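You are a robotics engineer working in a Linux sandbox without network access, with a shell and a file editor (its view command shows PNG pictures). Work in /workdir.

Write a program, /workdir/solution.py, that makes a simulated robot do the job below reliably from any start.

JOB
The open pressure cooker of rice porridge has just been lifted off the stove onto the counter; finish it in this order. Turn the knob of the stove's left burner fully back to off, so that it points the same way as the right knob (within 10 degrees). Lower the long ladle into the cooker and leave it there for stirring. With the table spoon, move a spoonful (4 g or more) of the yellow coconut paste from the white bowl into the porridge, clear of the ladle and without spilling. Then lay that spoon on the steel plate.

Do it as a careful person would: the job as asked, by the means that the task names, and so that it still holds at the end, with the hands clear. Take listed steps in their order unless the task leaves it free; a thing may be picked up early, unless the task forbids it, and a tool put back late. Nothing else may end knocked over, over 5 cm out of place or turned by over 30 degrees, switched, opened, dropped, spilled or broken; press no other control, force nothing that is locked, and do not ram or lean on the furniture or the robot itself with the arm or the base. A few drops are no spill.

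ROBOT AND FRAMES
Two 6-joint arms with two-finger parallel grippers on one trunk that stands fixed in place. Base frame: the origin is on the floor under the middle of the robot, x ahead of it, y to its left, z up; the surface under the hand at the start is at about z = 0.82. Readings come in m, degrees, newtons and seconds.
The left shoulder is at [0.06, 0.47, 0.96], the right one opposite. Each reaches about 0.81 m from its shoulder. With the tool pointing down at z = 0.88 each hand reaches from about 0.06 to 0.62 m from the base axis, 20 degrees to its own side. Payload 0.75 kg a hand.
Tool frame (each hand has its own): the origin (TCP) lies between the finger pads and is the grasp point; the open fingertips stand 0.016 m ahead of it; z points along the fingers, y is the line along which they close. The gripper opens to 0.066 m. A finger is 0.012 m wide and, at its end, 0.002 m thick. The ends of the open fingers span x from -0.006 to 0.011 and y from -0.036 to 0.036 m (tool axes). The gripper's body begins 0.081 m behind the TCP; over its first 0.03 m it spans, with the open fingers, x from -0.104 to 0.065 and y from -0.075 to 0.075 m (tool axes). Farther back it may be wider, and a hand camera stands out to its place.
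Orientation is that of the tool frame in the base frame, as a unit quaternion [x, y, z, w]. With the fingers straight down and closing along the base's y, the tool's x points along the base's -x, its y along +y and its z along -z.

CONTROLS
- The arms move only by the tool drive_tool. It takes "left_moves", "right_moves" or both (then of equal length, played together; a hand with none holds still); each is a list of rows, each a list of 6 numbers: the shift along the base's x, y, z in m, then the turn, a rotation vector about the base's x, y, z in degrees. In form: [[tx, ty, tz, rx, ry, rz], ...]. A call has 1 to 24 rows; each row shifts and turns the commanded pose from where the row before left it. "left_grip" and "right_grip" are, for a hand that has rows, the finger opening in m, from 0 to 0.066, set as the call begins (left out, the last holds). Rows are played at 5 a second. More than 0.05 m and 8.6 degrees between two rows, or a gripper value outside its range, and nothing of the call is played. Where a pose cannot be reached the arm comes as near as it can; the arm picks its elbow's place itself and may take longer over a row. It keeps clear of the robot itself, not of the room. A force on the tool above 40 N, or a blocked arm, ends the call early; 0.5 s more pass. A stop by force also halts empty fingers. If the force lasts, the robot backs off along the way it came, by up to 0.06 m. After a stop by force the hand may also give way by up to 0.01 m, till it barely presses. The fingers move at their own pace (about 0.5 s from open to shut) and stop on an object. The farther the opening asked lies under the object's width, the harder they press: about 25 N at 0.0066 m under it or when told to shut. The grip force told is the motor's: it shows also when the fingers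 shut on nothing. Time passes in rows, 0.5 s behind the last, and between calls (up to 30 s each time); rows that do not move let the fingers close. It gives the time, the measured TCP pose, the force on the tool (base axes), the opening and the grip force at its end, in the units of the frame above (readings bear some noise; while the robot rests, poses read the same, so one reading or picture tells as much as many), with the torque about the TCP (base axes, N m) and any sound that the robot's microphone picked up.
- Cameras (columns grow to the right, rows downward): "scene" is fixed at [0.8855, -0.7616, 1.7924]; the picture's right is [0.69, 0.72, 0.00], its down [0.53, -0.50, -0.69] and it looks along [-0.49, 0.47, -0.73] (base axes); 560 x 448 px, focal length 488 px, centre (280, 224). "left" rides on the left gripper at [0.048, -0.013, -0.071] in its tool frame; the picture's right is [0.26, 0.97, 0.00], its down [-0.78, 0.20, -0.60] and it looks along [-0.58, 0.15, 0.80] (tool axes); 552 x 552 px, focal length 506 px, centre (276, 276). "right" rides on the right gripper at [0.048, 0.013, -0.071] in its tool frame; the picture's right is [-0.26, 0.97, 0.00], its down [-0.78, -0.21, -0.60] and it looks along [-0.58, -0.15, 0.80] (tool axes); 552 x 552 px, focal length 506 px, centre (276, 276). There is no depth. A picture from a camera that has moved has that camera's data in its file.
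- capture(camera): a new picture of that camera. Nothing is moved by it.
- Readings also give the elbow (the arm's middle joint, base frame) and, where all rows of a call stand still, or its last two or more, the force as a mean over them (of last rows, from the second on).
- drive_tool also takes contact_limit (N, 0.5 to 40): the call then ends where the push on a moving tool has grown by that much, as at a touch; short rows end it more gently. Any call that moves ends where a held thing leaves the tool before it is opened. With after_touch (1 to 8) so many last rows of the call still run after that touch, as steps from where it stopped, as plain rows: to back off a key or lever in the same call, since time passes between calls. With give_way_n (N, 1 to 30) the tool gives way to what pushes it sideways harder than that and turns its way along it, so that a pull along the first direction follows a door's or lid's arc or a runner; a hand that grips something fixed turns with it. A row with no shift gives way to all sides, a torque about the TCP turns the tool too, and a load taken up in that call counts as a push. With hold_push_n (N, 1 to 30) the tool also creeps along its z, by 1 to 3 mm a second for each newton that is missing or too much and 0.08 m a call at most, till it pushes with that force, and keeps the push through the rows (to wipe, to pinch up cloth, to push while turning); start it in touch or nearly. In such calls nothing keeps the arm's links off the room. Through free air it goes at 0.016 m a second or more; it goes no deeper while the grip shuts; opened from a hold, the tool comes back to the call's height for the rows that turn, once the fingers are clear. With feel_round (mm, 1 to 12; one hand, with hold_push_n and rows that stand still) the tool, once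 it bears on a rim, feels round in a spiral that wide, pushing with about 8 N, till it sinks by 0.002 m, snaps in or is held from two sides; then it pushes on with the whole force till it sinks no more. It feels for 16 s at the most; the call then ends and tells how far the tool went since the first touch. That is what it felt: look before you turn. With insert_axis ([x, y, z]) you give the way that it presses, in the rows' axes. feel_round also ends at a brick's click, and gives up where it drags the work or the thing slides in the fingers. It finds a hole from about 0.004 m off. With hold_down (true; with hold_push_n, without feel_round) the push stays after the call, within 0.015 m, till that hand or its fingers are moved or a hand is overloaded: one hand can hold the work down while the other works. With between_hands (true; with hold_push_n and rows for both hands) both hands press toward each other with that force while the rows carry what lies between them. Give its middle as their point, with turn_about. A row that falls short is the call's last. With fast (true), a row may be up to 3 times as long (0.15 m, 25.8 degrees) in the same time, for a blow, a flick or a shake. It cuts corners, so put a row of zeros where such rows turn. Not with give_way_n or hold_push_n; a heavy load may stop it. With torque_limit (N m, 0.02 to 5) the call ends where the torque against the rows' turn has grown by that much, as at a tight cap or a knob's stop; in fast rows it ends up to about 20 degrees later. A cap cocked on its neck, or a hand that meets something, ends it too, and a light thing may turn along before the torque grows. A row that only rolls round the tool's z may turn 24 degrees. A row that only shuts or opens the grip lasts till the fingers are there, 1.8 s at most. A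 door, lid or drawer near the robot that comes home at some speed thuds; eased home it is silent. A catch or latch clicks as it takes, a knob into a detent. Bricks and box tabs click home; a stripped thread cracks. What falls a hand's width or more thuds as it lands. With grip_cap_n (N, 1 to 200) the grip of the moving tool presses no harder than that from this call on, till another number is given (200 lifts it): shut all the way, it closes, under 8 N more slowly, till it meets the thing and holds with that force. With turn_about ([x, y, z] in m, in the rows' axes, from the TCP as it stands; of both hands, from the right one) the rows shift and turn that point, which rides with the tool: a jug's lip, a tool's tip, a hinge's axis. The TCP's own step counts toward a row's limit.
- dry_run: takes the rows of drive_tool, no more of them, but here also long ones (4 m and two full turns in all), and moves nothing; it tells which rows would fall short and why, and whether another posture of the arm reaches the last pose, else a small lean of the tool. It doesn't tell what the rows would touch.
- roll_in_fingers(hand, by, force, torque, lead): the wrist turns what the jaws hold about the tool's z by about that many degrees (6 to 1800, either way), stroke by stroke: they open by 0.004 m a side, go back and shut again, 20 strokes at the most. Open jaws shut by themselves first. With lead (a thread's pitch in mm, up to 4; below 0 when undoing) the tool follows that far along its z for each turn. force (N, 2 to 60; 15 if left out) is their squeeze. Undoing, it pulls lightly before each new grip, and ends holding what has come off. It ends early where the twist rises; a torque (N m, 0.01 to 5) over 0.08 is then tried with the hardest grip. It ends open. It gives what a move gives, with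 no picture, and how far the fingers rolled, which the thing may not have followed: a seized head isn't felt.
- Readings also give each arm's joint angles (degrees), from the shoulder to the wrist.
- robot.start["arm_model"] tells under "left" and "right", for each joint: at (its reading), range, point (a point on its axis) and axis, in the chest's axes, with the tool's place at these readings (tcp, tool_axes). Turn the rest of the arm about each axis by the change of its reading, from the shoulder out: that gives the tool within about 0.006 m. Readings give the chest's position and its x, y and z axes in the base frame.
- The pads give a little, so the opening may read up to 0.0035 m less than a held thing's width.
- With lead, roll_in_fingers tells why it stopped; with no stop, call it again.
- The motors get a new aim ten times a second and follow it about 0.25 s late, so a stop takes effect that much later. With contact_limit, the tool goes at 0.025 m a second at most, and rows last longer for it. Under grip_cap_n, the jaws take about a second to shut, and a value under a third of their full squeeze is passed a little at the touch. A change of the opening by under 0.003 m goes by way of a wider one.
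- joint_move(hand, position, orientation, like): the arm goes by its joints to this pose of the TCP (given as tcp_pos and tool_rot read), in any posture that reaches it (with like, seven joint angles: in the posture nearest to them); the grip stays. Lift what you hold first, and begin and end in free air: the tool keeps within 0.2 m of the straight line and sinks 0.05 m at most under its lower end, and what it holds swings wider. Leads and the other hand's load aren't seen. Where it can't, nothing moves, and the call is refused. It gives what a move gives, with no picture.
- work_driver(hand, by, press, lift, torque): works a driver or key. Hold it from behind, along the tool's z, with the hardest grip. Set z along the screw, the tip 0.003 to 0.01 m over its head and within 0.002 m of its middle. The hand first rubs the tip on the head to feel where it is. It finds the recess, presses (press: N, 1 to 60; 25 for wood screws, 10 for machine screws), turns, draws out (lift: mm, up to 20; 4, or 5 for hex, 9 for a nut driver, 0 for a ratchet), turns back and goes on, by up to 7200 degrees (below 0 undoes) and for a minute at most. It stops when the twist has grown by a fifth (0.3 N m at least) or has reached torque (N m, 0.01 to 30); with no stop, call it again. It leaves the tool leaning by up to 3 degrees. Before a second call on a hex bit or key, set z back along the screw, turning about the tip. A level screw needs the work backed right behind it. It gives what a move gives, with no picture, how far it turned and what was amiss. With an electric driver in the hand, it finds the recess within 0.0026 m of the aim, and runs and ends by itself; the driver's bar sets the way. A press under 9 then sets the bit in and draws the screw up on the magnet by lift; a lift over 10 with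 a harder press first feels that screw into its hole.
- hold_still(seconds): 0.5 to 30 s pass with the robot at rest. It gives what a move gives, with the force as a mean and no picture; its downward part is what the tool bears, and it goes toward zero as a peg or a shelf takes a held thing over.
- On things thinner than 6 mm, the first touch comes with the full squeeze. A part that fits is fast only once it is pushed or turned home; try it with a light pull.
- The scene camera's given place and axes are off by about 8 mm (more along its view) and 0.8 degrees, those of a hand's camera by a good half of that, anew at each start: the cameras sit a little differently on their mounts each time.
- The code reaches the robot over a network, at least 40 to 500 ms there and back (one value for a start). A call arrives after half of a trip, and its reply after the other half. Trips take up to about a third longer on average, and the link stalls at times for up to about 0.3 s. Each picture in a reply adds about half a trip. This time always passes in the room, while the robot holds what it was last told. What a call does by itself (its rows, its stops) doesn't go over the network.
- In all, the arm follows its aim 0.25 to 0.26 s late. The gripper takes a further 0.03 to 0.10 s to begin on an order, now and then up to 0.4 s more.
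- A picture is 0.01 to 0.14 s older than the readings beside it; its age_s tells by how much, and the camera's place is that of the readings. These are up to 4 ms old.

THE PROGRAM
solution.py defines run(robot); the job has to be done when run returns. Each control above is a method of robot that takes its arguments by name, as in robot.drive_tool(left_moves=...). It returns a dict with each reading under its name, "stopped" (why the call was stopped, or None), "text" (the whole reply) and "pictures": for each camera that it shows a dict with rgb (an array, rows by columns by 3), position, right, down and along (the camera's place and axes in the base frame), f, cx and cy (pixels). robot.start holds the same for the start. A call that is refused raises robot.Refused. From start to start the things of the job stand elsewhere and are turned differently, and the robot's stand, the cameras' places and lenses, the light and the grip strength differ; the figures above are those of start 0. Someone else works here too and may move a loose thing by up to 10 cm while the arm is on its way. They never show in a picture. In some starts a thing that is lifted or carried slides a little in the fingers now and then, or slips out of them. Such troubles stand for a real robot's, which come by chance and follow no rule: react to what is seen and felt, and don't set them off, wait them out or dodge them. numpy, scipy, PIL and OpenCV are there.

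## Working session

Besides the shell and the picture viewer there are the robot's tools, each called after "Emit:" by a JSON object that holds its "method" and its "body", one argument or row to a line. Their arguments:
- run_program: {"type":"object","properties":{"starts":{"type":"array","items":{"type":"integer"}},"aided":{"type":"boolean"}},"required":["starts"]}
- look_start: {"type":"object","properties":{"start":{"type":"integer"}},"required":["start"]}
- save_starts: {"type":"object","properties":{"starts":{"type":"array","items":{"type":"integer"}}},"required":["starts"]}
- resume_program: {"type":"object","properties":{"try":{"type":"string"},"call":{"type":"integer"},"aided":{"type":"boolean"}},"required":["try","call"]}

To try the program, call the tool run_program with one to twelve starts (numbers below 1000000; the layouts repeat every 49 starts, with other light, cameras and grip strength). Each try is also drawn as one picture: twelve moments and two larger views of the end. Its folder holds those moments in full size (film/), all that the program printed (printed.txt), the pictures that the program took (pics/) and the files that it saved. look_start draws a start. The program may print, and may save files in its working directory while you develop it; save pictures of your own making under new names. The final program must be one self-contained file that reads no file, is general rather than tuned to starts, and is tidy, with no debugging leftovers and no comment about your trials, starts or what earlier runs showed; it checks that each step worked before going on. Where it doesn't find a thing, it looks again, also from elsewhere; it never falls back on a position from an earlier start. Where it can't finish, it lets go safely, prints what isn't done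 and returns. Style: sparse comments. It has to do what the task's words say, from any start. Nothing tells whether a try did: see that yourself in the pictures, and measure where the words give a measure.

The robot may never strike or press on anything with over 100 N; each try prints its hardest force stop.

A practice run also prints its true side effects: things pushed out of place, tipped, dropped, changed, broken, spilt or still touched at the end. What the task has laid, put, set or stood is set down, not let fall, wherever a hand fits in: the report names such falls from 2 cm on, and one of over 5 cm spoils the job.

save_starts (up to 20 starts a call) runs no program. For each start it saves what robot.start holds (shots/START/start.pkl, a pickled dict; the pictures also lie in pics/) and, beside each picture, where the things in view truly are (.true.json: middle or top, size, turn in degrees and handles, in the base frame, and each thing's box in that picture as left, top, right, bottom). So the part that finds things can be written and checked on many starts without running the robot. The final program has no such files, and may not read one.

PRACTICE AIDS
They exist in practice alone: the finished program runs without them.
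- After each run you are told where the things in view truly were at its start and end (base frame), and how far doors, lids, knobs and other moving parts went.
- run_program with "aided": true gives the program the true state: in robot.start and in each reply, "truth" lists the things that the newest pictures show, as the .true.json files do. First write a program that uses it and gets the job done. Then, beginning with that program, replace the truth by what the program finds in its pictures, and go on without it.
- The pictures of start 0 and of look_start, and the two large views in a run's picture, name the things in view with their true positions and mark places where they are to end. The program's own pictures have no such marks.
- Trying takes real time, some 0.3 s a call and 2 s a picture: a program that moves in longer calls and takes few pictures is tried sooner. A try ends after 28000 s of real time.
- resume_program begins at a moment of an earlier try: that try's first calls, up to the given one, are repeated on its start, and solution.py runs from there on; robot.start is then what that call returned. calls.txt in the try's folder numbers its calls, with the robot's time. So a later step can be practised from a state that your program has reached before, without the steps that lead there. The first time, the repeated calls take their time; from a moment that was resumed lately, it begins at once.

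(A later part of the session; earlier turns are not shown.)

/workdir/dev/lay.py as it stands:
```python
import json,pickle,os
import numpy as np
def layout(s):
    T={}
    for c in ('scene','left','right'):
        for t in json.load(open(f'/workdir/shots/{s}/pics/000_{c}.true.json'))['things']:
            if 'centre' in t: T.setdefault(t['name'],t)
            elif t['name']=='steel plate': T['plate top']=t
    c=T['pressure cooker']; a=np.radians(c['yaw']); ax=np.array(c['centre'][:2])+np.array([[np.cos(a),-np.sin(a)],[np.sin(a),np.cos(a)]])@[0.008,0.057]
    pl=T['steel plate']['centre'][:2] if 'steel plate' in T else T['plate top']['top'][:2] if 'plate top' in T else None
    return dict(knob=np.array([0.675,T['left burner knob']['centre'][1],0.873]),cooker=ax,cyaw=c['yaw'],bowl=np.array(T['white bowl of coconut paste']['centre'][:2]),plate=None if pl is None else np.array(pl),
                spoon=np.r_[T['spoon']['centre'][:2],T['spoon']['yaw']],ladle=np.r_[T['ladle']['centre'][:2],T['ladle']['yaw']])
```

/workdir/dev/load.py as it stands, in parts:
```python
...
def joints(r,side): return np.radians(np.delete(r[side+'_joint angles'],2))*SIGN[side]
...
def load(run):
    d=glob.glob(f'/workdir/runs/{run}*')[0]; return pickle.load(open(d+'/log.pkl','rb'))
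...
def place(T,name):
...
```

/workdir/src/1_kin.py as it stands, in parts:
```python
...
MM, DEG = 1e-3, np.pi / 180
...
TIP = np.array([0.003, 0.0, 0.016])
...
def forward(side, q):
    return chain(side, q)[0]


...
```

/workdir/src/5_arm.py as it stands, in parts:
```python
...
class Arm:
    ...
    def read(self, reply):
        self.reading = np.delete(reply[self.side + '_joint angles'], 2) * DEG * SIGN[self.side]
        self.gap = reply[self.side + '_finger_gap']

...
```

```bash
cd /workdir; cat src/2_see.py src/3_knob.py
```

```text
# ---------------------------------------------------------------- outlines

class Shape:
    """An outline that runs anticlockwise seen from above. Polarity 1: brighter inside, -1: darker, 0: either.

    With a wall angle (degrees from level), only that part of a rim counts whose outer wall is hidden.
    On a shiny thing the outermost edge counts rather than the strongest."""

    def __init__(self, lines, spacing, polarity=0, wall=None, shiny=False):
        points, tangents = [], []
        for line in lines:
            line = np.asarray(line, float)
            run = np.r_[0, np.cumsum(norm(np.diff(line, axis=0)))]
            at = np.arange(spacing / 2, run[-1], spacing)
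            part = np.searchsorted(run, at) - 1
            along = (line[part + 1] - line[part]) / np.diff(run)[part, None]
            points.append(line[part] + along * (at - run[part])[:, None])
            tangents.append(along)
        self.points, self.tangents, self.polarity, self.shiny = np.vstack(points), np.vstack(tangents), polarity, shiny
        self.outward = np.cross(self.tangents, UP)
        self.wall = None if wall is None else self.outward * np.sin(wall * DEG) - UP * np.cos(wall * DEG)


def ring(radius, start=0, end=360):
    a = np.linspace(start, end, 181) * DEG
    return np.c_[np.cos(a), np.sin(a), 0 * a] * radius


def both_sides(profile):
    return np.vstack([profile[::-1], profile[1:] * [1, -1, 1]])


def finger_edges(gap):
    edge = np.array([[14.2, 18.6, -20], [8, 0, 16], [-2.3, -0.2, 15.4], [-20.4, 5, -35]]) * MM + [0, gap / 2, 0]
    return [edge, edge * [1, -1, 1]]


RIM_RADIUS = {'bowl': 0.066, 'plate': 0.104, 'cooker': 0.09}
HEIGHT = {'bowl': 0.879, 'plate': 0.84, 'cooker': 0.96, 'knob': 0.873}
# A utensil's frame lies on the counter under its middle, x toward its bowl. Profiles give x, half width and height.
PROFILE = {'ladle': np.array([(-159, 0, 2.5), (-156, 8.5, 2.5), (-150, 14, 2.5), (-140, 15.5, 2.5), (-100, 14.6, 2.5),
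                              (-60, 14, 4.5), (-20, 12.8, 10.5), (30, 11.5, 19), (75, 10.7, 27), (90, 11.4, 29.5)]) * MM,
           'spoon': np.array([(-94.5, 0, 3), (-93, 3.2, 3), (-89, 6.3, 2.7), (-70, 6.1, 2.7), (-45, 5.4, 6),
                              (-15, 4.1, 11.2), (15, 3.1, 16.4), (27, 3.1, 17.5), (33, 4.1, 16.5), (38, 9.6, 15.2),
                              (47, 16.5, 14.2), (54, 19, 13.8), (62, 19.7, 13.6), (75, 17.4, 13.7), (86, 12, 13.8),
                              (92, 7, 14), (94.5, 0, 14)]) * MM}
NECK = {'ladle': 0.09, 'spoon': 0.033}
CUP, CUP_RADIUS, SCOOP = np.array([0.124, 0, 0.036]), 0.0345, np.array([0.062, 0, 0.0136])
SHAPES = {'ladle': Shape([both_sides(PROFILE['ladle']), lying(CUP, 0, -10) @ ring(CUP_RADIUS, -155, 155)], 0.004, 1),
          'spoon': Shape([both_sides(PROFILE['spoon'])], 0.002, 1, shiny=True),
          'bowl': Shape([ring(RIM_RADIUS['bowl'])], 0.003, 1, wall=66),
          'plate': Shape([ring(RIM_RADIUS['plate'])], 0.005, 1, wall=50),
          'cooker': Shape([ring(RIM_RADIUS['cooker'])], 0.004, -1)}


# ---------------------------------------------------------------- pictures

class View:
    def __init__(self, picture, pose=None):
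        self.rgb = np.asarray(picture['rgb'], np.float32)
        axes = np.array([picture['right'], picture['down'], picture['along']], float).T
        self.pose = pose or Pose(picture['position'], Rotation.from_matrix(axes).as_matrix())
        self.f, self.centre = picture['f'], np.array([picture['cx'], picture['cy']]) - 0.5
        self.grey = cv2.GaussianBlur(self.rgb.mean(2), (0, 0), 1.0)
        self.free = np.zeros(self.grey.shape, np.float32)
        self.free[3:-3, 3:-3] = 1

    def project(self, points):
        c = (np.asarray(points) - self.pose.p) @ self.pose.R
        return c[..., :2] / np.maximum(c[..., 2:], 1e-3) * self.f + self.centre

    def on_plane(self, uv, point, normal=UP):
        uv = (np.asarray(uv, float) - self.centre) / self.f
        ray = np.concatenate([uv, np.ones(uv.shape[:-1] + (1,))], -1) @ self.pose.R.T
        return self.pose.p + ray * ((point - self.pose.p) @ normal / (ray @ normal))[..., None]

    def sample(self, image, uv):
        return map_coordinates(image, [uv[..., 1], uv[..., 0]], order=1, mode='nearest')

    def colours(self, points):
        """Colours at those of the points that are in sight."""
        uv = self.project(points)
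        uv = np.rint(uv[self.sample(self.free, uv) > 0.99]).astype(int)
        return self.rgb[uv[:, 1], uv[:, 0]]

    def hide(self, corners, margin=4):
        covered = cv2.fillPoly(np.zeros(self.grey.shape, np.uint8), [np.int32(np.clip(corners, -9999, 9999))], 1)
        self.free = self.free * (1 - cv2.dilate(covered, np.ones((2 * margin + 1,) * 2, np.uint8)))

    def hide_fingers(self, tool, gap):
        for edge in finger_edges(gap):
            a, b, c, d = self.project(tool @ edge)
            far = [b + (a - b) / norm(a - b) * 900, c + (d - c) / norm(d - c) * 900]
            self.hide([far[0], b, c, far[1], far[0] + far[1] - b])

    def trace(self, shape, pose):
        """The outline's pixels, their outward normals, and which of them are in sight."""
        points = pose @ shape.points
        uv = self.project(points)
        along = self.project(points + shape.tangents @ pose.R.T * 1e-4) - uv
        normal = np.c_[-along[:, 1], along[:, 0]] / np.maximum(norm(along), 1e-9)[:, None]
        seen = self.sample(self.free, uv) > 0.99
        if shape.wall is not None:
            seen &= ((self.pose.p - points) * (shape.wall @ pose.R.T)).sum(1) < 0.05 * norm(self.pose.p - points)
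        return uv, normal, seen

    def edges(self, uv, normal, reach, shape):
        """Offset and relative strength of the best edge across each outline pixel."""
        steps = np.arange(-reach - 1, reach + 1.01, 0.25)
        across = uv[:, None] + normal[:, None] * steps[:, None]
        side = np.c_[-normal[:, 1], normal[:, 0]][:, None] * 1.5
        value = sum(self.sample(self.grey, across + k * side) for k in (-1, 0, 1)) / 3
        drop = (value[:, :-8] - value[:, 8:]) * (self.sample(self.free, across[:, 4:-4]) > 0.99)
        drop = drop * shape.polarity if shape.polarity else np.abs(drop)
        strength, out = drop / (value[:, 4:-4] + 30), steps[4:-4] / reach
        if shape.shiny:
            peak = (drop >= np.roll(drop, 1, 1)) & (drop >= np.roll(drop, -1, 1))
            drop = np.tanh(strength / 0.25) * peak * (1 + 0.2 * out)
        best = (drop * (1 - 0.4 * out ** 2)).argmax(1)
        return steps[4:-4][best], strength[np.arange(len(uv)), best]

    def flatten(self, image, origin, cell, size):
        """The picture laid onto a plane: columns along the origin's x, rows along its y."""
        camera = self.pose.inverse @ origin
        lens = np.array([[self.f, 0, self.centre[0]], [0, self.f, self.centre[1]], [0, 0, 1]])
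        warp = lens @ np.c_[camera.R[:, :2] * cell, camera.p]
        return cv2.warpPerspective(image, warp, tuple(size), flags=cv2.INTER_LINEAR | cv2.WARP_INVERSE_MAP)


def spread(shift, tilt, spin=None):
    """Standard deviations of a pose from mm and degrees."""
    return np.r_[np.broadcast_to(shift, 3) * MM, np.array([tilt, tilt, tilt if spin is None else spin]) * DEG]


def align(view, points, targets, normals, pose, guess, doubt, noise=0.7):
    """Robust fit of a pose to pixel targets, held near a guess. Gives the pose, its information and the misses."""
    prior = np.linalg.inv(doubt) if doubt.ndim == 2 else np.diag(doubt ** -2.0)
    for softness in (3, 2, 1.2, 1):
        world = pose @ points
        c = view.pose.inverse @ world
        miss = ((targets - view.project(world)) * normals).sum(1)
        push = np.c_[normals, -(normals * c[:, :2]).sum(1) / c[:, 2]] * view.f / c[:, 2:] @ view.pose.R.T
        J = np.c_[push, np.cross(world - pose.p, push)]
        weight = min(1, 25 / max(len(points), 1)) / (noise ** 2 + (miss / softness) ** 2)
        information = J.T @ (J * weight[:, None])
        pose = pose.nudged(np.linalg.solve(information + prior, J.T @ (weight * miss) + prior @ pose.to(guess)))
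    return pose, information, miss


def fit(view, shape, guess, doubt, reaches=(12, 7, 4, 2.5), faint=0.12):
    """Pull an outline onto the picture's edges. The pose carries its information, support and visible share."""
    pose, information = guess, np.zeros((6, 6))
    for reach in reaches:
        uv, normal, seen = view.trace(shape, pose)
        offset, strength = view.edges(uv, normal, reach, shape)
        use = seen & (strength > faint)
        targets = uv + normal * offset[:, None]
        pose, information, miss = align(view, shape.points[use], targets[use], normal[use], pose, guess, doubt,
                                        max(0.7, reach / 4))
    use[use] = np.abs(miss) < 1.5 * reaches[-1] / 2.5
    pose.information, pose.seen, pose.agree = information, seen, use
    pose.share, pose.support = seen.mean(), use.sum() / max(seen.sum(), 1)
    return pose


def search(view, shape, height, headings=(0,), count=4, cell=0.002, least=0.3):
    """The most promising places for an outline lying level at this height."""
    lift = 0.8 * shape.points[:, 2].max()
    grid = np.stack(np.meshgrid(np.arange(0.12, 0.63, 0.02), np.arange(-0.9, 0.9, 0.02), height + lift), -1).reshape(-1, 3)
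    grid = grid[view.sample(view.free, view.project(grid)) > 0.5]
    if not len(grid):
        return []
    corner = grid.min(0) - [0.06, 0.06, 0]
    size = np.ceil((grid.max(0) + 0.06 - corner)[:2] / cell).astype(int)
    origin = Pose(corner - [cell / 4, cell / 4, 0])
    flat = cv2.GaussianBlur(view.flatten(np.log(view.grey + 30), origin, cell / 2, size * 2), (0, 0), 0.8)
    free = cv2.erode(view.flatten(view.free, origin, cell / 2, size * 2), np.ones((7, 7), np.uint8)) > 0.99
    gradient = (cv2.Sobel(flat, -1, 1, 0) + 1j * cv2.Sobel(flat, -1, 0, 1)) * free / 8
    field = gradient ** 2 / (np.abs(gradient) ** 2 + (25 * cell) ** 2)
    layers = [cv2.GaussianBlur(cv2.resize(np.float32(part), tuple(size), interpolation=cv2.INTER_AREA), (0, 0), 1.2)
              for part in (field.real, field.imag, free)]
    sight = grid.mean(0) - view.pose.p
    best, best_heading = np.full(size[::-1], -1.0), np.zeros(size[::-1])
    for heading in headings:
        points, outward = shape.points @ rz(heading * DEG).T, shape.outward @ rz(heading * DEG).T
        cells = np.rint((points - (points[:, 2:] - lift) * sight / sight[2])[:, :2] / cell).astype(int)
        low = np.minimum(cells.min(0), 0)
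        wanted = (outward[:, 0] + 1j * outward[:, 1]) ** 2
        sums = []
        for layer, values in zip(layers, (wanted.real, wanted.imag, 1)):
            kernel = np.zeros((np.maximum(cells.max(0), 0) - low + 1)[::-1], np.float32)
            np.add.at(kernel, tuple((cells - low).T[::-1]), values / len(cells))
            sums.append(cv2.filter2D(layer, -1, kernel, anchor=tuple(-low), borderType=cv2.BORDER_CONSTANT))
        score = (sums[0] + sums[1]) / np.sqrt(np.maximum(sums[2], least))
        best_heading[score > best] = heading
        best = np.maximum(best, score)
    found = []
    for _ in range(count):
        row, column = np.unravel_index(best.argmax(), best.shape)
        found.append(lying(corner + [column * cell, row * cell, -lift], best_heading[row, column]))
        cv2.circle(best, (int(column), int(row)), int(0.015 / cell), -1, -1)
    return found


def find_mount(picture, side, gap):
    """The hand camera's true place on the tool, from where it sees the fingers."""
    nominal = MOUNT[side]
    view = View(picture, nominal)
    shape = Shape([edge - nominal.p for edge in finger_edges(gap)], 0.0012)
    level = cv2.GaussianBlur(np.log(view.rgb + 20), (0, 0), 1.3)
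    field = ((cv2.Sobel(level, -1, 1, 0) + 1j * cv2.Sobel(level, -1, 0, 1)) ** 2).sum(2) / 64
    field /= np.abs(field) + 0.02 * np.sqrt(np.abs(field)) + 1e-9
    field = np.pad(cv2.GaussianBlur(np.dstack([field.real, field.imag]), (0, 0), 2.0), ((1, 1), (1, 1), (0, 0)))
    normal = view.trace(shape, Pose(nominal.p))[1] @ [1, 1j]
    wanted = np.c_[(normal ** 2).real, (normal ** 2).imag][::2]
    steps = np.arange(-16, 16.1, 1) * MM
    shifts = np.stack(np.meshgrid(steps, steps, steps[::2]), -1).reshape(-1, 3) + nominal.p
    uv = np.clip(np.rint(view.project(shape.points[::2] + shifts[:, None])).astype(int) + 1, 0, len(field) - 1)
    inside = ((uv > 0) & (uv < len(field) - 1)).all(-1).sum(1)
    score = (field[uv[..., 1], uv[..., 0]] * wanted).sum((1, 2)) / np.sqrt(inside + 1)
    found = []
    for _ in range(8):
        shift = shifts[score.argmax()]
        score[norm(shifts - shift) < 0.003] = -1
        found.append(fit(view, shape, Pose(shift), spread(3, 0.3), (8, 5, 3, 2.5), faint=0.025))
    fingers = max(found, key=lambda pose: pose.support)
    mount = Pose(nominal.p) @ fingers.inverse @ nominal
    mount.support = fingers.support
    return mount


def is_yellow(rgb):
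    r, g, b = np.moveaxis(rgb, -1, 0)
    return (np.minimum(r, g) - b > 0.16 * g + 8) & (g > 0.72 * r) & (g > 70)


def looks_like(view, name, pose):
    inside = view.colours(pose @ np.vstack([ring(RIM_RADIUS[name] * k) for k in (0.2, 0.45, 0.7)]))
    if len(inside) < 40:
        return False
    r, g, b = inside.T
    if name == 'plate':
        return ((g > 60) & (b > 0.7 * r)).mean() > 0.5
    return (is_yellow(inside) if name == 'bowl' else (r > 1.12 * g + 2) & (r > 1.12 * b + 2)).mean() > 0.12


def find_rim(view, name, doubt):
    found = [fit(view, SHAPES[name], guess, doubt) for guess in search(view, SHAPES[name], HEIGHT[name], cell=0.004)]
    found = [pose for pose in found
             if pose.support > 0.6 and pose.share > 0.3 and pose.p[0] < 0.66 and looks_like(view, name, pose)]
    return max(found, key=lambda pose: pose.support * np.sqrt(pose.share), default=None)


def soundness(name, pose, whole=True):
    """The support of the worst part of a utensil's outline: its bowl or a side of its handle."""
    x, y = SHAPES[name].points[:, :2].T
    parts = x > NECK[name], (x < NECK[name]) & (y > 0), (x < NECK[name]) & (y < 0)
    if not whole:
        parts = [part & pose.seen for part in parts if (part & pose.seen).sum() > 7]
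    return min((pose.agree[part].sum() / max(pose.seen[part].sum(), 0.4 * part.sum()) for part in parts), default=0)


def best_fit(view, name, guesses, doubt, whole=True):
    """The soundest fit from these guesses. The spoon may lie rolled to one side."""
    found = []
    for guess in guesses:
        reach = max(0.004 * view.f / norm(guess @ [0.03, 0, 0] - view.pose.p), 5)
        rolling = np.r_[0, 0, 0, guess.R[:, 0]] * (6 if name == 'spoon' else 2) * DEG
        for roll in (0, -14, 14) if name == 'spoon' and whole else (0,):
            found.append(fit(view, SHAPES[name], guess @ lying((0, 0, 0), 0, 0, roll), doubt + np.outer(rolling, rolling),
                             (reach, 0.6 * reach, max(0.3 * reach, 3), 2.5)))
    best = max(found, key=lambda pose: soundness(name, pose, whole) + pose.support, default=None)
    least = (0.45, 0.62) if whole else (0.35, 0.5)
    return best if best and soundness(name, best, whole) > least[0] and best.support > least[1] else None
# ---------------------------------------------------------------- the knob's dial

# The dial's frame lies on the stove's front at the knob's axis, with the base's axes.
HIGH_ENDS = np.array([[0, 23.0, 0], [0, 47.4, 0]]) * MM
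OFF_LABEL = np.array([0, 0, 23.4]) * MM
FIN_FRONT, MARK_RADIUS = -26 * MM, 9.4 * MM
FACING = np.array([[0, 0, 1.0], [1, 0, 0], [0, 1, 0]])


def print_at(view, image, dial, middle, size, wider, gaps, axes=FACING):
    """Middle and half of the long axis, in the dial's frame, of the brightest print in a window (sizes in mm).

    What is wider than the given box is background; gaps between letters are closed."""
    cell = 0.4

    def box(*sides):
        return np.ones([int(side / cell / 2) * 2 + 1 for side in sides[::-1]], np.uint8)

    window = Pose(middle - axes @ np.r_[size, 0] * MM / 2, axes)
    flat, free = (view.flatten(a, dial @ window, cell * MM, np.int32(np.divide(size, cell))) for a in (image, view.free))
    flat = cv2.morphologyEx(flat, cv2.MORPH_TOPHAT, box(*wider)) * free
    flat -= np.median(flat)
    peak = np.sort(flat, None)[-60]
    count, labels = cv2.connectedComponents(cv2.morphologyEx(np.uint8(flat > 0.5 * peak), cv2.MORPH_CLOSE, box(gaps, gaps)))
    if peak < 8 or count < 2:
        return None
    weight = np.clip(flat / peak - 0.25, 0, 0.5)
    patch = cv2.dilate(np.uint8(labels == np.bincount(labels.flat, weight.flat)[1:].argmax() + 1), box(1, 1))
    rows, columns = np.nonzero(patch)
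    if free[rows, columns].min() < 0.5:
        return None
    at, weight = np.c_[columns, rows] * cell * MM, weight[rows, columns]
    sizes, directions = np.linalg.eigh(np.cov(at.T, aweights=weight, ddof=0))
    half = directions[:, 1] * np.sign(directions[0, 1]) * np.sqrt(3 * sizes[1])
    return window @ np.r_[np.average(at, 0, weight), 0], axes[:, :2] @ half


def find_mark(view, white, dial):
    """The white line on the knob's fin: bright, with the fin dark on both sides and at its other end."""
    turns = np.array([rx((90 - angle) * DEG) @ FACING for angle in range(-20, 125, 5)])
    strips = np.array([[(r + shift, side, 0) for r in range(-4, 5, 2)]
                       for shift, side in ((0, 0), (0, 3.3), (0, -3.3), (-14, 0))]) * MM
    shifts = np.array(list(itertools.product([0], range(-4, 5), range(-4, 5)))) * MM + [FIN_FRONT, 0, 0]
    middles = turns[:, None, :, 0] * MARK_RADIUS + shifts
    points = middles[:, :, None, None] + np.einsum('aij,spj->aspi', turns, strips)[:, None]
    level = np.log(view.sample(white, view.project(dial @ points)) + 15).mean(-1)
    score = level[..., 0] - level[..., 1:].max(-1)
    a, b = np.unravel_index(score.argmax(), score.shape)
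    return print_at(view, white, dial, middles[a, b], (22, 9), (8, 8), 0, turns[a]) if score[a, b] > 0.12 else None


def read_dial(view, orange, guess, doubt):
    """Fit the dial to its HIGH and OFF prints and the knob's mark; the pose carries the knob's angle from OFF."""
    white, dial = cv2.GaussianBlur(view.rgb.min(2), (0, 0), 0.7), guess
    for stage in range(5):
        angle = None
        high = print_at(view, orange, dial, HIGH_ENDS.mean(0), (46, 24), (12, 12), 4)
        if high is None or not 0.008 < high[1][1] < 0.018:
            return None
        pairs = list(zip(HIGH_ENDS, (high[0] - high[1], high[0] + high[1])))
        off = stage > 0 and print_at(view, white, dial, OFF_LABEL, (36, 14), (18, 0), 3)
        if off and 0.004 < off[1][1] < 0.01:
            pairs.append((OFF_LABEL, off[0]))
        mark = stage > 2 and find_mark(view, white, dial)
        if mark and 0.004 < norm(mark[1]) < 0.011:
            along = mark[1] / norm(mark[1])
            angle = np.arctan2(along[1], along[2]) / DEG
            pairs.append((along * MARK_RADIUS + [FIN_FRONT, 0, 0], mark[0]))
        points, seen = (np.repeat(part, 2, 0) for part in zip(*pairs))
        noise = 0.5 + 0.25 * MM * view.f / norm(dial.p - view.pose.p)
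        dial, information, miss = align(view, points, view.project(dial @ seen), np.tile(np.eye(2), (len(pairs), 1)),
                                        dial, guess, doubt, noise)
    agree = np.abs(miss).reshape(-1, 2).max(1) < 4 * noise
    dial.information, dial.support, dial.angle = information, agree.sum() / 4, angle if agree[-1] else None
    return dial


def find_dial(view, doubt, near=None):
    """The dial of the leftmost knob in the picture, or of the one near a place."""
    r, g, b = np.moveaxis(cv2.GaussianBlur(view.rgb, (0, 0), 0.8), -1, 0)
    orange = np.min([r - b, 2 * (g - b), 3 * (r - g)], 0)
    blur = 0.003 * view.f / (0.45 if near is None else norm(near - view.pose.p))
    tint = np.maximum(orange, -10) / (r + 40) * view.free
    score = cv2.GaussianBlur(tint, (0, 0), blur) - cv2.GaussianBlur(tint, (0, 0), 4 * blur)
    peaks = np.argwhere((score == cv2.dilate(score, np.ones((int(6 * blur),) * 2, np.uint8))) & (score > 0.03))
    found = []
    for uv in sorted(peaks[:, ::-1], key=lambda uv: -score[uv[1], uv[0]]):
        plane = (UP * HEIGHT['knob'], UP) if near is None else (near, FACING[:, 2])
        place = view.on_plane(uv, *plane) - HIGH_ENDS.mean(0)
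        if (0.5 < place[0] < 0.8 if near is None else norm(place - near) < 0.07) and len(found) < 5:
            found.append(read_dial(view, orange, Pose(place), doubt))
    found = [dial for dial in found if dial and dial.support > 0.7]
    return max(found, key=lambda dial: dial.support + dial.p[1], default=None)
```

```bash
cd /workdir; cat dev/dbg.py dev/x6.py dev/x1.py dev/mk.sh dev/res.py dev/t21.py dev/load.py; ls runs/039_start17; cat runs/039_start17/printed.txt; cat runs/039_start17/calls.txt | cut -c1-200
```

```text
# ======== development wrapper
import pickle, time
np.set_printoptions(precision=1, suppress=True, linewidth=200)
MISS = [0]; LOG = []; WAS = {}; TRUE = {}; NOW = [0.0]
class Spy:
    def __init__(s, robot): s._r = robot; s.start = robot.start; s.Refused = robot.Refused; s.note('start', {}, robot.start)
    def note(s, name, k, r):
        LOG.append((name, k, {a: b for a, b in r.items() if a != 'text'}))
        NOW[0] = r.get('t', NOW[0])
        for t in r.get('truth', []):
            if 'centre' in t:
                n = t['name']; TRUE[n] = t
                if n in ('pressure cooker', 'steel plate', 'white bowl of coconut paste'):
                    if n in WAS and norm(np.subtract(t['centre'], WAS[n])) > 0.006: print(f' MOVED {n} #{len(LOG)-1}', np.subtract(t['centre'], WAS.pop(n)) * 1e3)
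                    WAS.setdefault(n, t['centre'])
        extra = [l[:90] for l in r['text'].split('\n') if l and l != 'heard: click' and 'changed by as much' not in l and ('out of reach' in l or not l.startswith(('left', 'right', 't:', 'chest', 'stops so', 'picture', 'scene')))]
        if extra and name not in ('start', 'capture'): print(f' !! #{len(LOG)-1}', [e.replace('the force on the tool passed its limit ', '')[:58] for e in extra])
    def __getattr__(s, name):
        f = getattr(s._r, name)
        def call(**k):
            r = f(**k); s.note(name, k, r)
            if JOB: LOG[-1][2]['snap'] = snapshot()
            return r
        return call
def true_place(name):
    key = {'bowl': 'white bowl of coconut paste', 'plate': 'steel plate', 'cooker': 'pressure cooker', 'knob': 'left burner knob'}.get(name, name)
    if key not in TRUE: return np.full(3, np.nan)
    t = TRUE[key]; c = np.array(t['centre'])
    if name == 'cooker': c = c + rz(t['yaw'] * DEG) @ [0.008, 0.057, 0]
    if name == 'knob': c[0] += 0.009
    if name in HEIGHT: c[2] = HEIGHT[name]
    return c
VERBOSE = set()
_survey = Arm.survey
def survey(self, view, *names):
    f = _survey(self, view, *names)
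    if 'see' in VERBOSE:
        print(f' see {self.side[0]} t={NOW[0]} #{len(LOG)-1}', ' '.join(f"{n}:{(p.p-true_place(n))*1e3}s{p.support:.2f}" + (f" ang {p.angle and round(p.angle,1)}/{TRUE.get('left burner knob',{}).get('now')}" if n == 'knob' else '') for n, p in f.items()), 'missing', [n for n in names if n not in f], self.state[:7] / DEG)
    return f
Arm.survey = survey
_play = Arm.play
def play(self, path, *a, **k):
    r = _play(self, path, *a, **k)
    if len(path): LOG[-1][2]['wanted'] = (self.side, path[-1] - self.error(path[-1]), self.sliding.copy())
    if 'move' in VERBOSE and len(path):
        print(f" go {self.side[0]} t={NOW[0]} #{len(LOG)-1} n={len(path)} err {(self.tool @ TIP - forward(self.side, path[-1]) @ TIP)*1e3} F {norm(self.reply[self.side+'_force']):.0f} q3 {self.reading[2]/DEG:.0f}", f"knob {TRUE.get('left burner knob',{}).get('now')}" if 'knob' in VERBOSE else '')
    return r
Arm.play = play
MIDDLE = {'spoon': np.array([0, 0, 0.009]), 'ladle': np.array([0, 0, 0.005])}
DRIFT = {}
_play2 = Arm.play
def play2(self, path, *a, **k):
    try: return _play2(self, path, *a, **k)
    finally:
        n = self.held
        if n and any(t['name'] == n for t in LOG[-1][2].get('truth', [])):
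            e = self.tool @ self.in_hand; t = TRUE[n]
            d = np.r_[(e.inverse @ t['centre'] - MIDDLE[n]) * 1e3, t['tilt'] - np.degrees(np.arccos((e.R @ ry(-10 * DEG * (n == 'ladle')))[2, 2])), self.gap * 1e4]
            LOG[-1][2]['in_hand'] = (self.in_hand.p, self.in_hand.R); LOG[-1][2]['state'] = self.state.copy()
            if n not in DRIFT or (np.abs(d - DRIFT[n]) / [7, 99, 7, 6, 8]).max() > 1:
                print(f' hold {n} #{len(LOG)-1}', d.round().astype(int)); DRIFT[n] = d
Arm.play = play2
def rel(name, pose):
    t = TRUE[name]; h = t['yaw'] + (180 if name == 'ladle' else 0)
    return f"{(pose.p - np.r_[t['centre'][:2], COUNTER]) * 1e3} {(pose.heading - h + 180) % 360 - 180:.1f}"
_sight = Job.sight
def sight(self, arm, view, name, near=None):
    p = _sight(self, arm, view, name, near)
    MISS[0] += not p
    if 'sight' in VERBOSE or not p and MISS[0] < 5: print(f' {name} #{len(LOG)-1}', p and f"{rel(name, p)} s{p.support:.2f}/{soundness(name, p):.2f}")
    return p
Job.sight = sight
import copy, base64, zlib
JOB = []
_init = Job.__init__
def init(self, robot): _init(self, robot); JOB[:] = [self]
Job.__init__ = init
def plain(o):
    if isinstance(o, Pose): return ('Pose', o.p.copy(), o.R.copy())
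    if isinstance(o, dict): return {k: plain(v) for k, v in o.items()}
    return copy.deepcopy(o)
def unplain(o):
    if isinstance(o, tuple) and len(o) == 3 and isinstance(o[0], str): return Pose(o[1], o[2])
    if isinstance(o, dict): return {k: unplain(v) for k, v in o.items()}
    return o
def snapshot():
    j = JOB[0]; skip = ('robot', 'reply', 'left', 'right', 'empty')
    return {k: plain({a: b for a, b in vars(o).items() if a not in skip}) for k, o in (('job', j), ('left', j.left), ('right', j.right))}
def restore(robot):
    S = unplain(pickle.loads(zlib.decompress(base64.b64decode(SNAP))))
    job = Job.__new__(Job); vars(job).update(S['job']); job.robot = robot
    for side in ('left', 'right'):
        a = Arm.__new__(Arm); vars(a).update(S[side]); a.robot = robot; a.read(robot.start); setattr(job, side, a)
        if 'command' not in S[side]: a.command = a.holding()
    JOB[:] = [job]; return job
def wrap(body):
    def run(robot):
        try: body(Spy(robot))
        finally: pickle.dump(LOG, open('log.pkl', 'wb'))
    return run
def body(robot):
    job = Job(robot); marks = []
    try:
        job.turn_knob_off(); marks.append(len(LOG) - 1)
        for step in (job.put_ladle, job.add_paste, job.lay_spoon):
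            job.persist(step); marks.append(len(LOG) - 1)
        job.withdraw()
    except Trouble as e:
        import traceback
        print('TROUBLE', e, [f.name for f in traceback.extract_tb(e.__traceback__)][1:])
    print(marks)
run = wrap(body)
VERBOSE |= {'knob'}
_ap = Arm.play
def _p(self, path, *a, **k):
    r = _ap(self, path, *a, **k)
    if len(path) > 9: print(f" t={NOW[0]} n={len(path)} knob {TRUE.get('left burner knob',{}).get('now')}")
    return r
Arm.play = _p
def body(robot):
    job = Job(robot)
    try: job.turn_knob_off()
    except Trouble as e: print("TROUBLE", e)
run = wrap(body)
#!/bin/sh
cd /workdir; cat src/[0-8]*.py dev/dbg.py dev/$1.py > solution.py; python3 -m py_compile solution.py
# usage: res.py run call script  -> solution.py that restores the job's state at that call
exec(open('/workdir/dev/load.py').read())
import base64,zlib
run,call,script=sys.argv[1],int(sys.argv[2]),sys.argv[3]; L=load(run)
if 'snap' in L[call][2]: S=L[call][2]['snap']
else:
    S={'job':{'in_cooker':np.zeros((0,4)),'ladle_heading':50}}
    for side in SIGN:
        a=Arm(Fake(L),side); d={k:v for k,v in vars(a).items() if k not in('robot','command')}; d['mount']=('Pose',a.mount.p,a.mount.R); d['trust']=.3; S[side]=d
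    d=S['left']; r=L[call][2]; d['state']=r['state']; d['in_hand']=('Pose',)+r['in_hand']; d['held']='spoon'; d['sliding']=r['wanted'][2]
    d['doubt']=np.diag(np.r_[np.diag(d['doubt'])[:10]*.2,[.005**2]*8])
    d['places']={n:np.r_[d['state'][10+2*i:12+2*i],HEIGHT[n]] for i,n in enumerate(LANDMARKS)}
src=''.join(open(f).read() for f in sorted(glob.glob('/workdir/src/[0-8]*.py')))+open('/workdir/dev/dbg.py').read()
open('/workdir/solution.py','w').write(src+f"\nSNAP = {base64.b64encode(zlib.compress(pickle.dumps(S)))!r}\n"+open(f'/workdir/dev/{script}.py').read())
exec(open('/workdir/dev/load.py').read())
# usage: t21.py run:i,j,k run:i ...  [cols size]
ims=[]; A=[a for a in sys.argv[1:] if ':' in a]; B=[int(a) for a in sys.argv[1:] if ':' not in a] or [4,400]
for a in A:
    run,idx=a.split(':'); L=load(run)
    for i in map(int,idx.split(',')):
        while L[i][0]!='capture': i+=1
        for side,pic in L[i][2]['pictures'].items(): ims.append(label(canvas(View(pic))[::-1,::-1].copy(),f"{run} {i} {side[0]}"))
sheet(ims,*B)
import glob,sys,pickle,json,time
sys.path.insert(0,'/workdir/dev')
exec(compile(''.join(open(_f).read() for _f in sorted(glob.glob('/workdir/src/[0-8]*.py'))),'all','exec'))
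from lay import layout
np.set_printoptions(precision=2,suppress=True,linewidth=190)
def start(i): return pickle.load(open(f'/workdir/shots/{i}/start.pkl','rb'))
def joints(r,side): return np.radians(np.delete(r[side+'_joint angles'],2))*SIGN[side]
def canvas(v,g=0.7): return np.ascontiguousarray((255*(v.rgb/255.)**g).astype(np.uint8))
def draw(im,v,shape,pose,col=(0,255,0),r=1):
    uv,n,seen=v.trace(shape,pose)
    for p,s in zip(uv,seen):
        if abs(p).max()<3000: cv2.circle(im,tuple(np.int32(p+.5).tolist()),r,col if s else (255,0,0),-1)
def label(im,t): cv2.putText(im,str(t),(4,16),0,0.55,(0,255,255),2); return im
def sheet(ims,cols=4,size=480,out='/workdir/dev/m0.png'):
    ims=[cv2.resize(i,(size,int(size*ims[0].shape[0]/ims[0].shape[1])),interpolation=cv2.INTER_AREA if i.shape[1]>size else cv2.INTER_CUBIC) for i in ims]; ims+=[ims[0]*0]*(-len(ims)%cols)
    cv2.imwrite(out,np.vstack([np.hstack(ims[i:i+cols]) for i in range(0,len(ims),cols)])[...,::-1])
class Fake:
    def __init__(s,L): s.start=L[0][2]
def load(run):
    d=glob.glob(f'/workdir/runs/{run}*')[0]; return pickle.load(open(d+'/log.pkl','rb'))
def views(run,side='left'):
    """(index, arm, picture, truth) for each capture of that side; the arm holds the latest readings."""
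    L=load(run); arm=Arm(Fake(L),side); T={}
    for i,(n,k,r) in enumerate(L):
        for t in r.get('truth',[]):
            if 'centre' in t: T[t['name']]=t
        if side+'_finger_gap' in r: arm.read(r)
        if side in r.get('pictures',{}): yield i,arm,r['pictures'][side],dict(T)
def place(T,name):
    key={'bowl':'white bowl of coconut paste','plate':'steel plate','cooker':'pressure cooker','knob':'left burner knob'}.get(name,name)
    if key not in T: return np.full(3,np.nan)
    t=T[key]; c=np.array(t['centre'])
    if name=='cooker': c=c+rz(t['yaw']*DEG)@[0.008,0.057,0]
    if name=='knob': c[0]+=0.009
    if name in HEIGHT: c[2]=HEIGHT[name]
    return c
calls.txt
film
film.png
log.pkl
pics
printed.txt
solution.py
 !! #12 ['stopped in row 4 (left hand): at 40 N (the readings']
 !! #15 ['stopped in row 3 (left hand): at 40 N (the readings']
 !! #18 ['stopped in row 4 (left hand): at 40 N (the readings']
TROUBLE the knob is out of reach ['turn_knob_off', 'knob_posture']
[]
1 3.4 s drive_tool
2 3.7 s capture
3 5.4 s drive_tool
4 5.7 s capture
5 11.6 s drive_tool
6 13.2 s drive_tool
7 13.5 s capture
8 19.4 s drive_tool
9 20.4 s drive_tool
10 22.4 s drive_tool
11 22.7 s capture
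12 24.5 s drive_tool
13 25.7 s drive_tool
14 25.9 s capture
15 27.6 s drive_tool
16 29.3 s drive_tool
17 29.6 s capture
18 31.3 s drive_tool
19 32.5 s drive_tool
20 32.8 s capture
```

```bash
cd /workdir/dev; cat > t23.py <<'E'
exec(open('/workdir/dev/load.py').read())
L=load(sys.argv[1]); a,b=int(sys.argv[2]),int(sys.argv[3]); side=sys.argv[4] if len(sys.argv)>4 else 'left'
T={}
for i,(n,k,r) in enumerate(L):
    for t in r.get('truth',[]):
        if 'centre' in t: T[t['name']]=t
    if a<=i<=b:
        s=r.get('snap',{}).get(side,{})
        kn=place(T,'knob')
        if side+'_tcp_pos' in r:
            q=joints(r,side)
            print(i,n,len(k.get(side+'_moves',[])),'grip',k.get(side+'_grip'),'tip-knob',(forward(side,q+s.get('state',np.zeros(6))[:6])@TIP-s.get('places',{}).get('knob',kn))*1e3 if s else '', 'q',(q/DEG).round(),'F',r[side+'_force'],'knob',T.get('left burner knob',{}).get('now'), 'bowl',(place(T,'bowl')*1e3).round(), r.get('stopped'))
        else: print(i,n,{k:(v*1e3).round() for k,v in s.get('places',{}).items()}, (kn*1e3).round())
E
python3 t23.py 039_start17 0 20; python3 t21.py 039_start17:4,7,11,14,17,20 3 420
```

```text
0 start 0 grip None tip-knob  q [-60.  19.  47.  -0. 115. -60.] F [-0.3, -0.8, -0.5] knob 90.0 bowl [496.  71. 879.] None
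1 drive_tool 8 grip None tip-knob [-139.66   63.46   85.95] q [-45.  40.  50.  13.  61. -17.] F [3.5, -5.1, 6.8] knob 90.0 bowl [496.  71. 879.] None
2 capture {'bowl': array([495.,  68., 879.]), 'plate': array([369., 294., 840.]), 'knob': array([675., -29., 873.]), 'cooker': array([ 436., -174.,  960.])} [675. -30. 873.]
3 drive_tool 3 grip None tip-knob [-54.74  21.46  35.55] q [-45.  58.  35.  21.  41. -23.] F [-22.5, 23.0, -0.7] knob 90.0 bowl [496.  71. 879.] None
4 capture {'bowl': array([495.,  62., 879.]), 'plate': array([374., 290., 840.]), 'knob': array([673., -43., 873.]), 'cooker': array([ 436., -174.,  960.])} [675. -30. 873.]
5 drive_tool 24 grip 0 tip-knob [-43.3    9.35  29.99] q [-40.  55.  53. -43.  11.  28.] F [18.5, -9.8, -12.4] knob 89.4 bowl [491.  74. 879.] None
6 drive_tool 4 grip 0.066 tip-knob [-54.73  18.08  34.63] q [-45.  58.  36.  21.  39. -24.] F [-24.6, 26.8, -1.4] knob 89.4 bowl [491.  74. 879.] None
7 capture {'bowl': array([494.,  62., 879.]), 'plate': array([373., 290., 840.]), 'knob': array([671., -43., 873.]), 'cooker': array([ 436., -174.,  960.])} [675. -30. 873.]
8 drive_tool 24 grip 0 tip-knob [-33.22   2.79  15.4 ] q [-40.  59.  48. -45.  10.  71.] F [18.9, -8.1, -14.7] knob 49.0 bowl [491.  74. 879.] None
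9 drive_tool 1 grip 0 tip-knob [-44.65  12.65  30.18] q [-40.  54.  55. -43.  10.  69.] F [19.3, -10.4, -10.7] knob 49.0 bowl [491.  74. 879.] None
10 drive_tool 6 grip 0.066 tip-knob [-56.06  19.23  34.89] q [-45.  58.  36.  22.  40. -24.] F [-24.5, 27.7, -1.3] knob 49.0 bowl [491.  74. 879.] None
11 capture {'bowl': array([494.,  62., 879.]), 'plate': array([373., 290., 840.]), 'knob': array([671., -44., 873.]), 'cooker': array([ 436., -174.,  960.])} [675. -31. 873.]
12 drive_tool 17 grip 0 tip-knob [-68.07   9.66  22.89] q [-44.  57.  40.  10.  35. -11.] F [-21.1, 22.2, -2.2] knob 49.0 bowl [491.  74. 879.] stopped in row 4 (left hand): the force on the tool passed its limit at 40 N (the readings are from after the stop); the commanded pose is now the measured one
13 drive_tool 2 grip 0.066 tip-knob [-55.11  18.56  26.75] q [-45.  59.  35.  22.  40. -25.] F [-24.3, 27.4, -1.4] knob 49.0 bowl [491.  74. 879.] None
14 capture {'bowl': array([494.,  61., 879.]), 'plate': array([374., 290., 840.]), 'knob': array([672., -44., 873.]), 'cooker': array([ 436., -174.,  960.])} [675. -31. 873.]
15 drive_tool 17 grip 0 tip-knob [-68.22   4.61  19.96] q [-44.  58.  40.   8.  35.  -8.] F [-23.3, 23.0, -1.7] knob 49.0 bowl [491.  74. 879.] stopped in row 3 (left hand): the force on the tool passed its limit at 40 N (the readings are from after the stop); the commanded pose is now the measured one
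16 drive_tool 2 grip 0.066 tip-knob [-55.47  20.16  25.16] q [-45.  60.  34.  22.  41. -24.] F [-24.6, 27.0, -1.4] knob 49.0 bowl [491.  74. 879.] None
17 capture {'bowl': array([494.,  61., 879.]), 'plate': array([374., 290., 840.]), 'knob': array([672., -44., 873.]), 'cooker': array([ 436., -174.,  960.])} [675. -31. 873.]
18 drive_tool 17 grip 0 tip-knob [-67.8    3.72  20.42] q [-44.  58.  38.   6.  36.  -7.] F [-24.9, 25.0, -0.7] knob 49.0 bowl [491.  74. 879.] stopped in row 4 (left hand): the force on the tool passed its limit at 40 N (the readings are from after the stop); the commanded pose is now the measured one
19 drive_tool 2 grip 0.066 tip-knob [-55.93  18.91  24.1 ] q [-45.  59.  35.  22.  40. -25.] F [-24.7, 27.4, -0.5] knob 49.0 bowl [491.  74. 879.] None
20 capture {'bowl': array([494.,  61., 879.]), 'plate': array([374., 290., 840.]), 'knob': array([672., -44., 873.]), 'cooker': array([ 436., -174.,  960.])} [675. -31. 873.]
```

View /workdir/runs/039_start17/film.png

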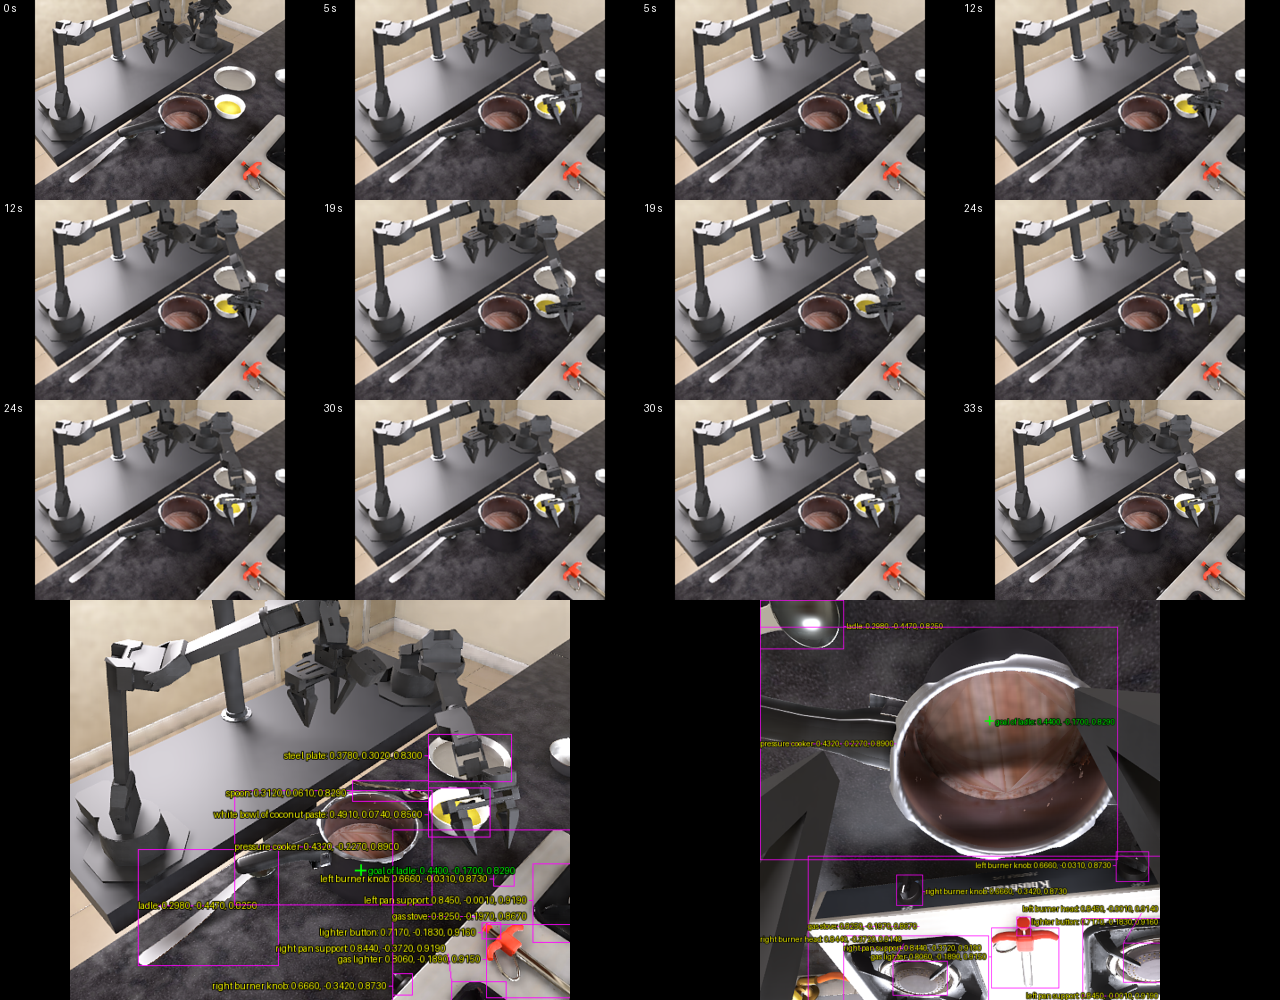

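View /workdir/dev/m0.png

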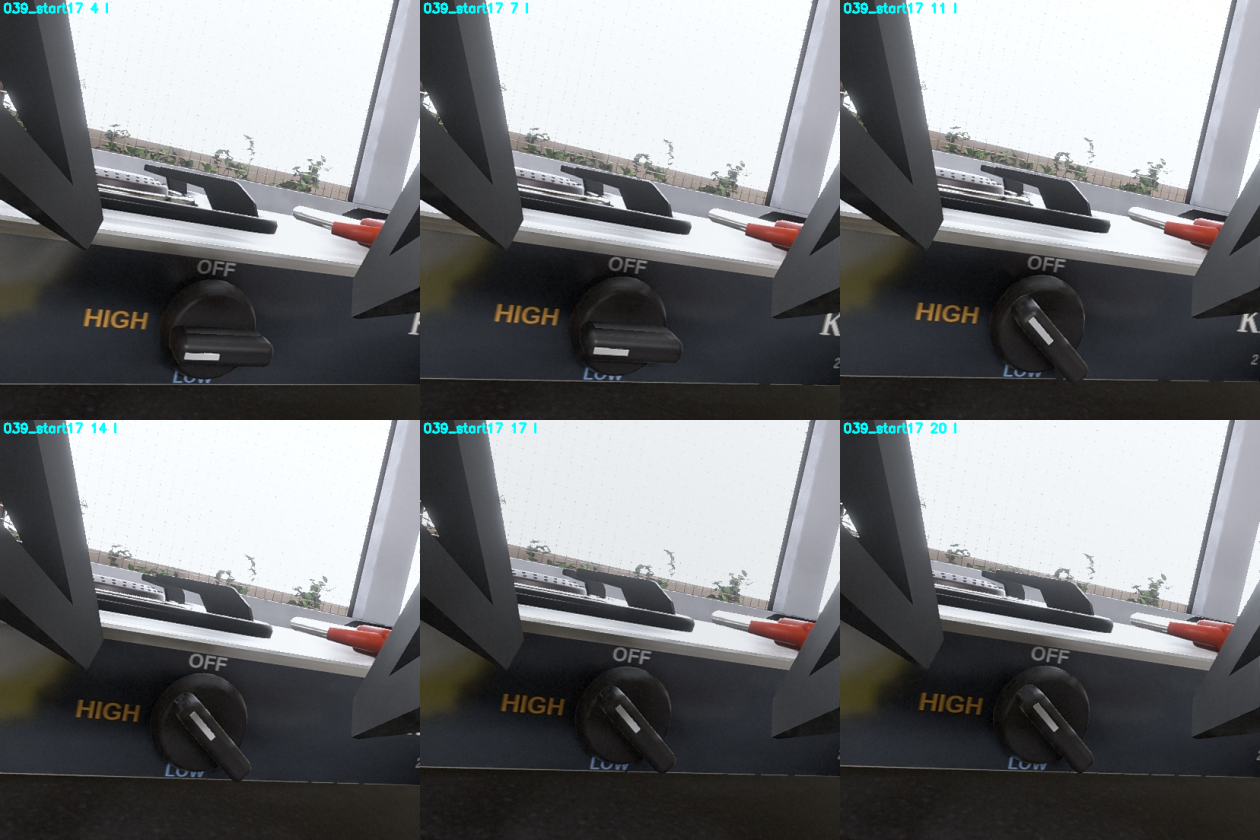

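```bash
cd /workdir/dev; cat lay.py | head -30; cat > t24.py <<'E'
exec(open('/workdir/dev/load.py').read())
for i in range(40):
    l=layout(i); print(i,l)
    break
E
python3 t24.py; ls /workdir/shots; cat t18.py
```

```text
import json,pickle,os
import numpy as np
def layout(s):
    T={}
    for c in ('scene','left','right'):
        for t in json.load(open(f'/workdir/shots/{s}/pics/000_{c}.true.json'))['things']:
            if 'centre' in t: T.setdefault(t['name'],t)
            elif t['name']=='steel plate': T['plate top']=t
    c=T['pressure cooker']; a=np.radians(c['yaw']); ax=np.array(c['centre'][:2])+np.array([[np.cos(a),-np.sin(a)],[np.sin(a),np.cos(a)]])@[0.008,0.057]
    pl=T['steel plate']['centre'][:2] if 'steel plate' in T else T['plate top']['top'][:2] if 'plate top' in T else None
    return dict(knob=np.array([0.675,T['left burner knob']['centre'][1],0.873]),cooker=ax,cyaw=c['yaw'],bowl=np.array(T['white bowl of coconut paste']['centre'][:2]),plate=None if pl is None else np.array(pl),
                spoon=np.r_[T['spoon']['centre'][:2],T['spoon']['yaw']],ladle=np.r_[T['ladle']['centre'][:2],T['ladle']['yaw']])
0 {'knob': array([ 0.68, -0.03,  0.87]), 'cooker': array([ 0.51, -0.22]), 'cyaw': 6.0, 'bowl': array([0.49, 0.04]), 'plate': array([0.36, 0.41]), 'spoon': array([  0.28,   0.01, -72.  ]), 'ladle': array([  0.32,  -0.58, -87.  ])}
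0
1
10
11
12
13
14
15
16
17
18
19
2
20
21
22
23
24
25
26
27
28
29
3
30
31
32
33
34
35
36
37
38
39
4
5
6
7
8
9
exec(open('/workdir/dev/mock.py').read())
import traceback
for i in map(int,sys.argv[1:]):
    r,job=world(i); t0=time.time(); W['angle']=0
    try:
        for step in (job.turn_knob_off,job.put_ladle,job.add_paste,job.lay_spoon,job.withdraw): step()
        print(i,'ok',round(r.t),W['notes'],round(time.time()-t0,1))
    except Trouble as e: print(i,'FAIL',step.__name__,e,W['notes'],[f.name+':'+str(f.lineno) for f in traceback.extract_tb(e.__traceback__)][1:])
```

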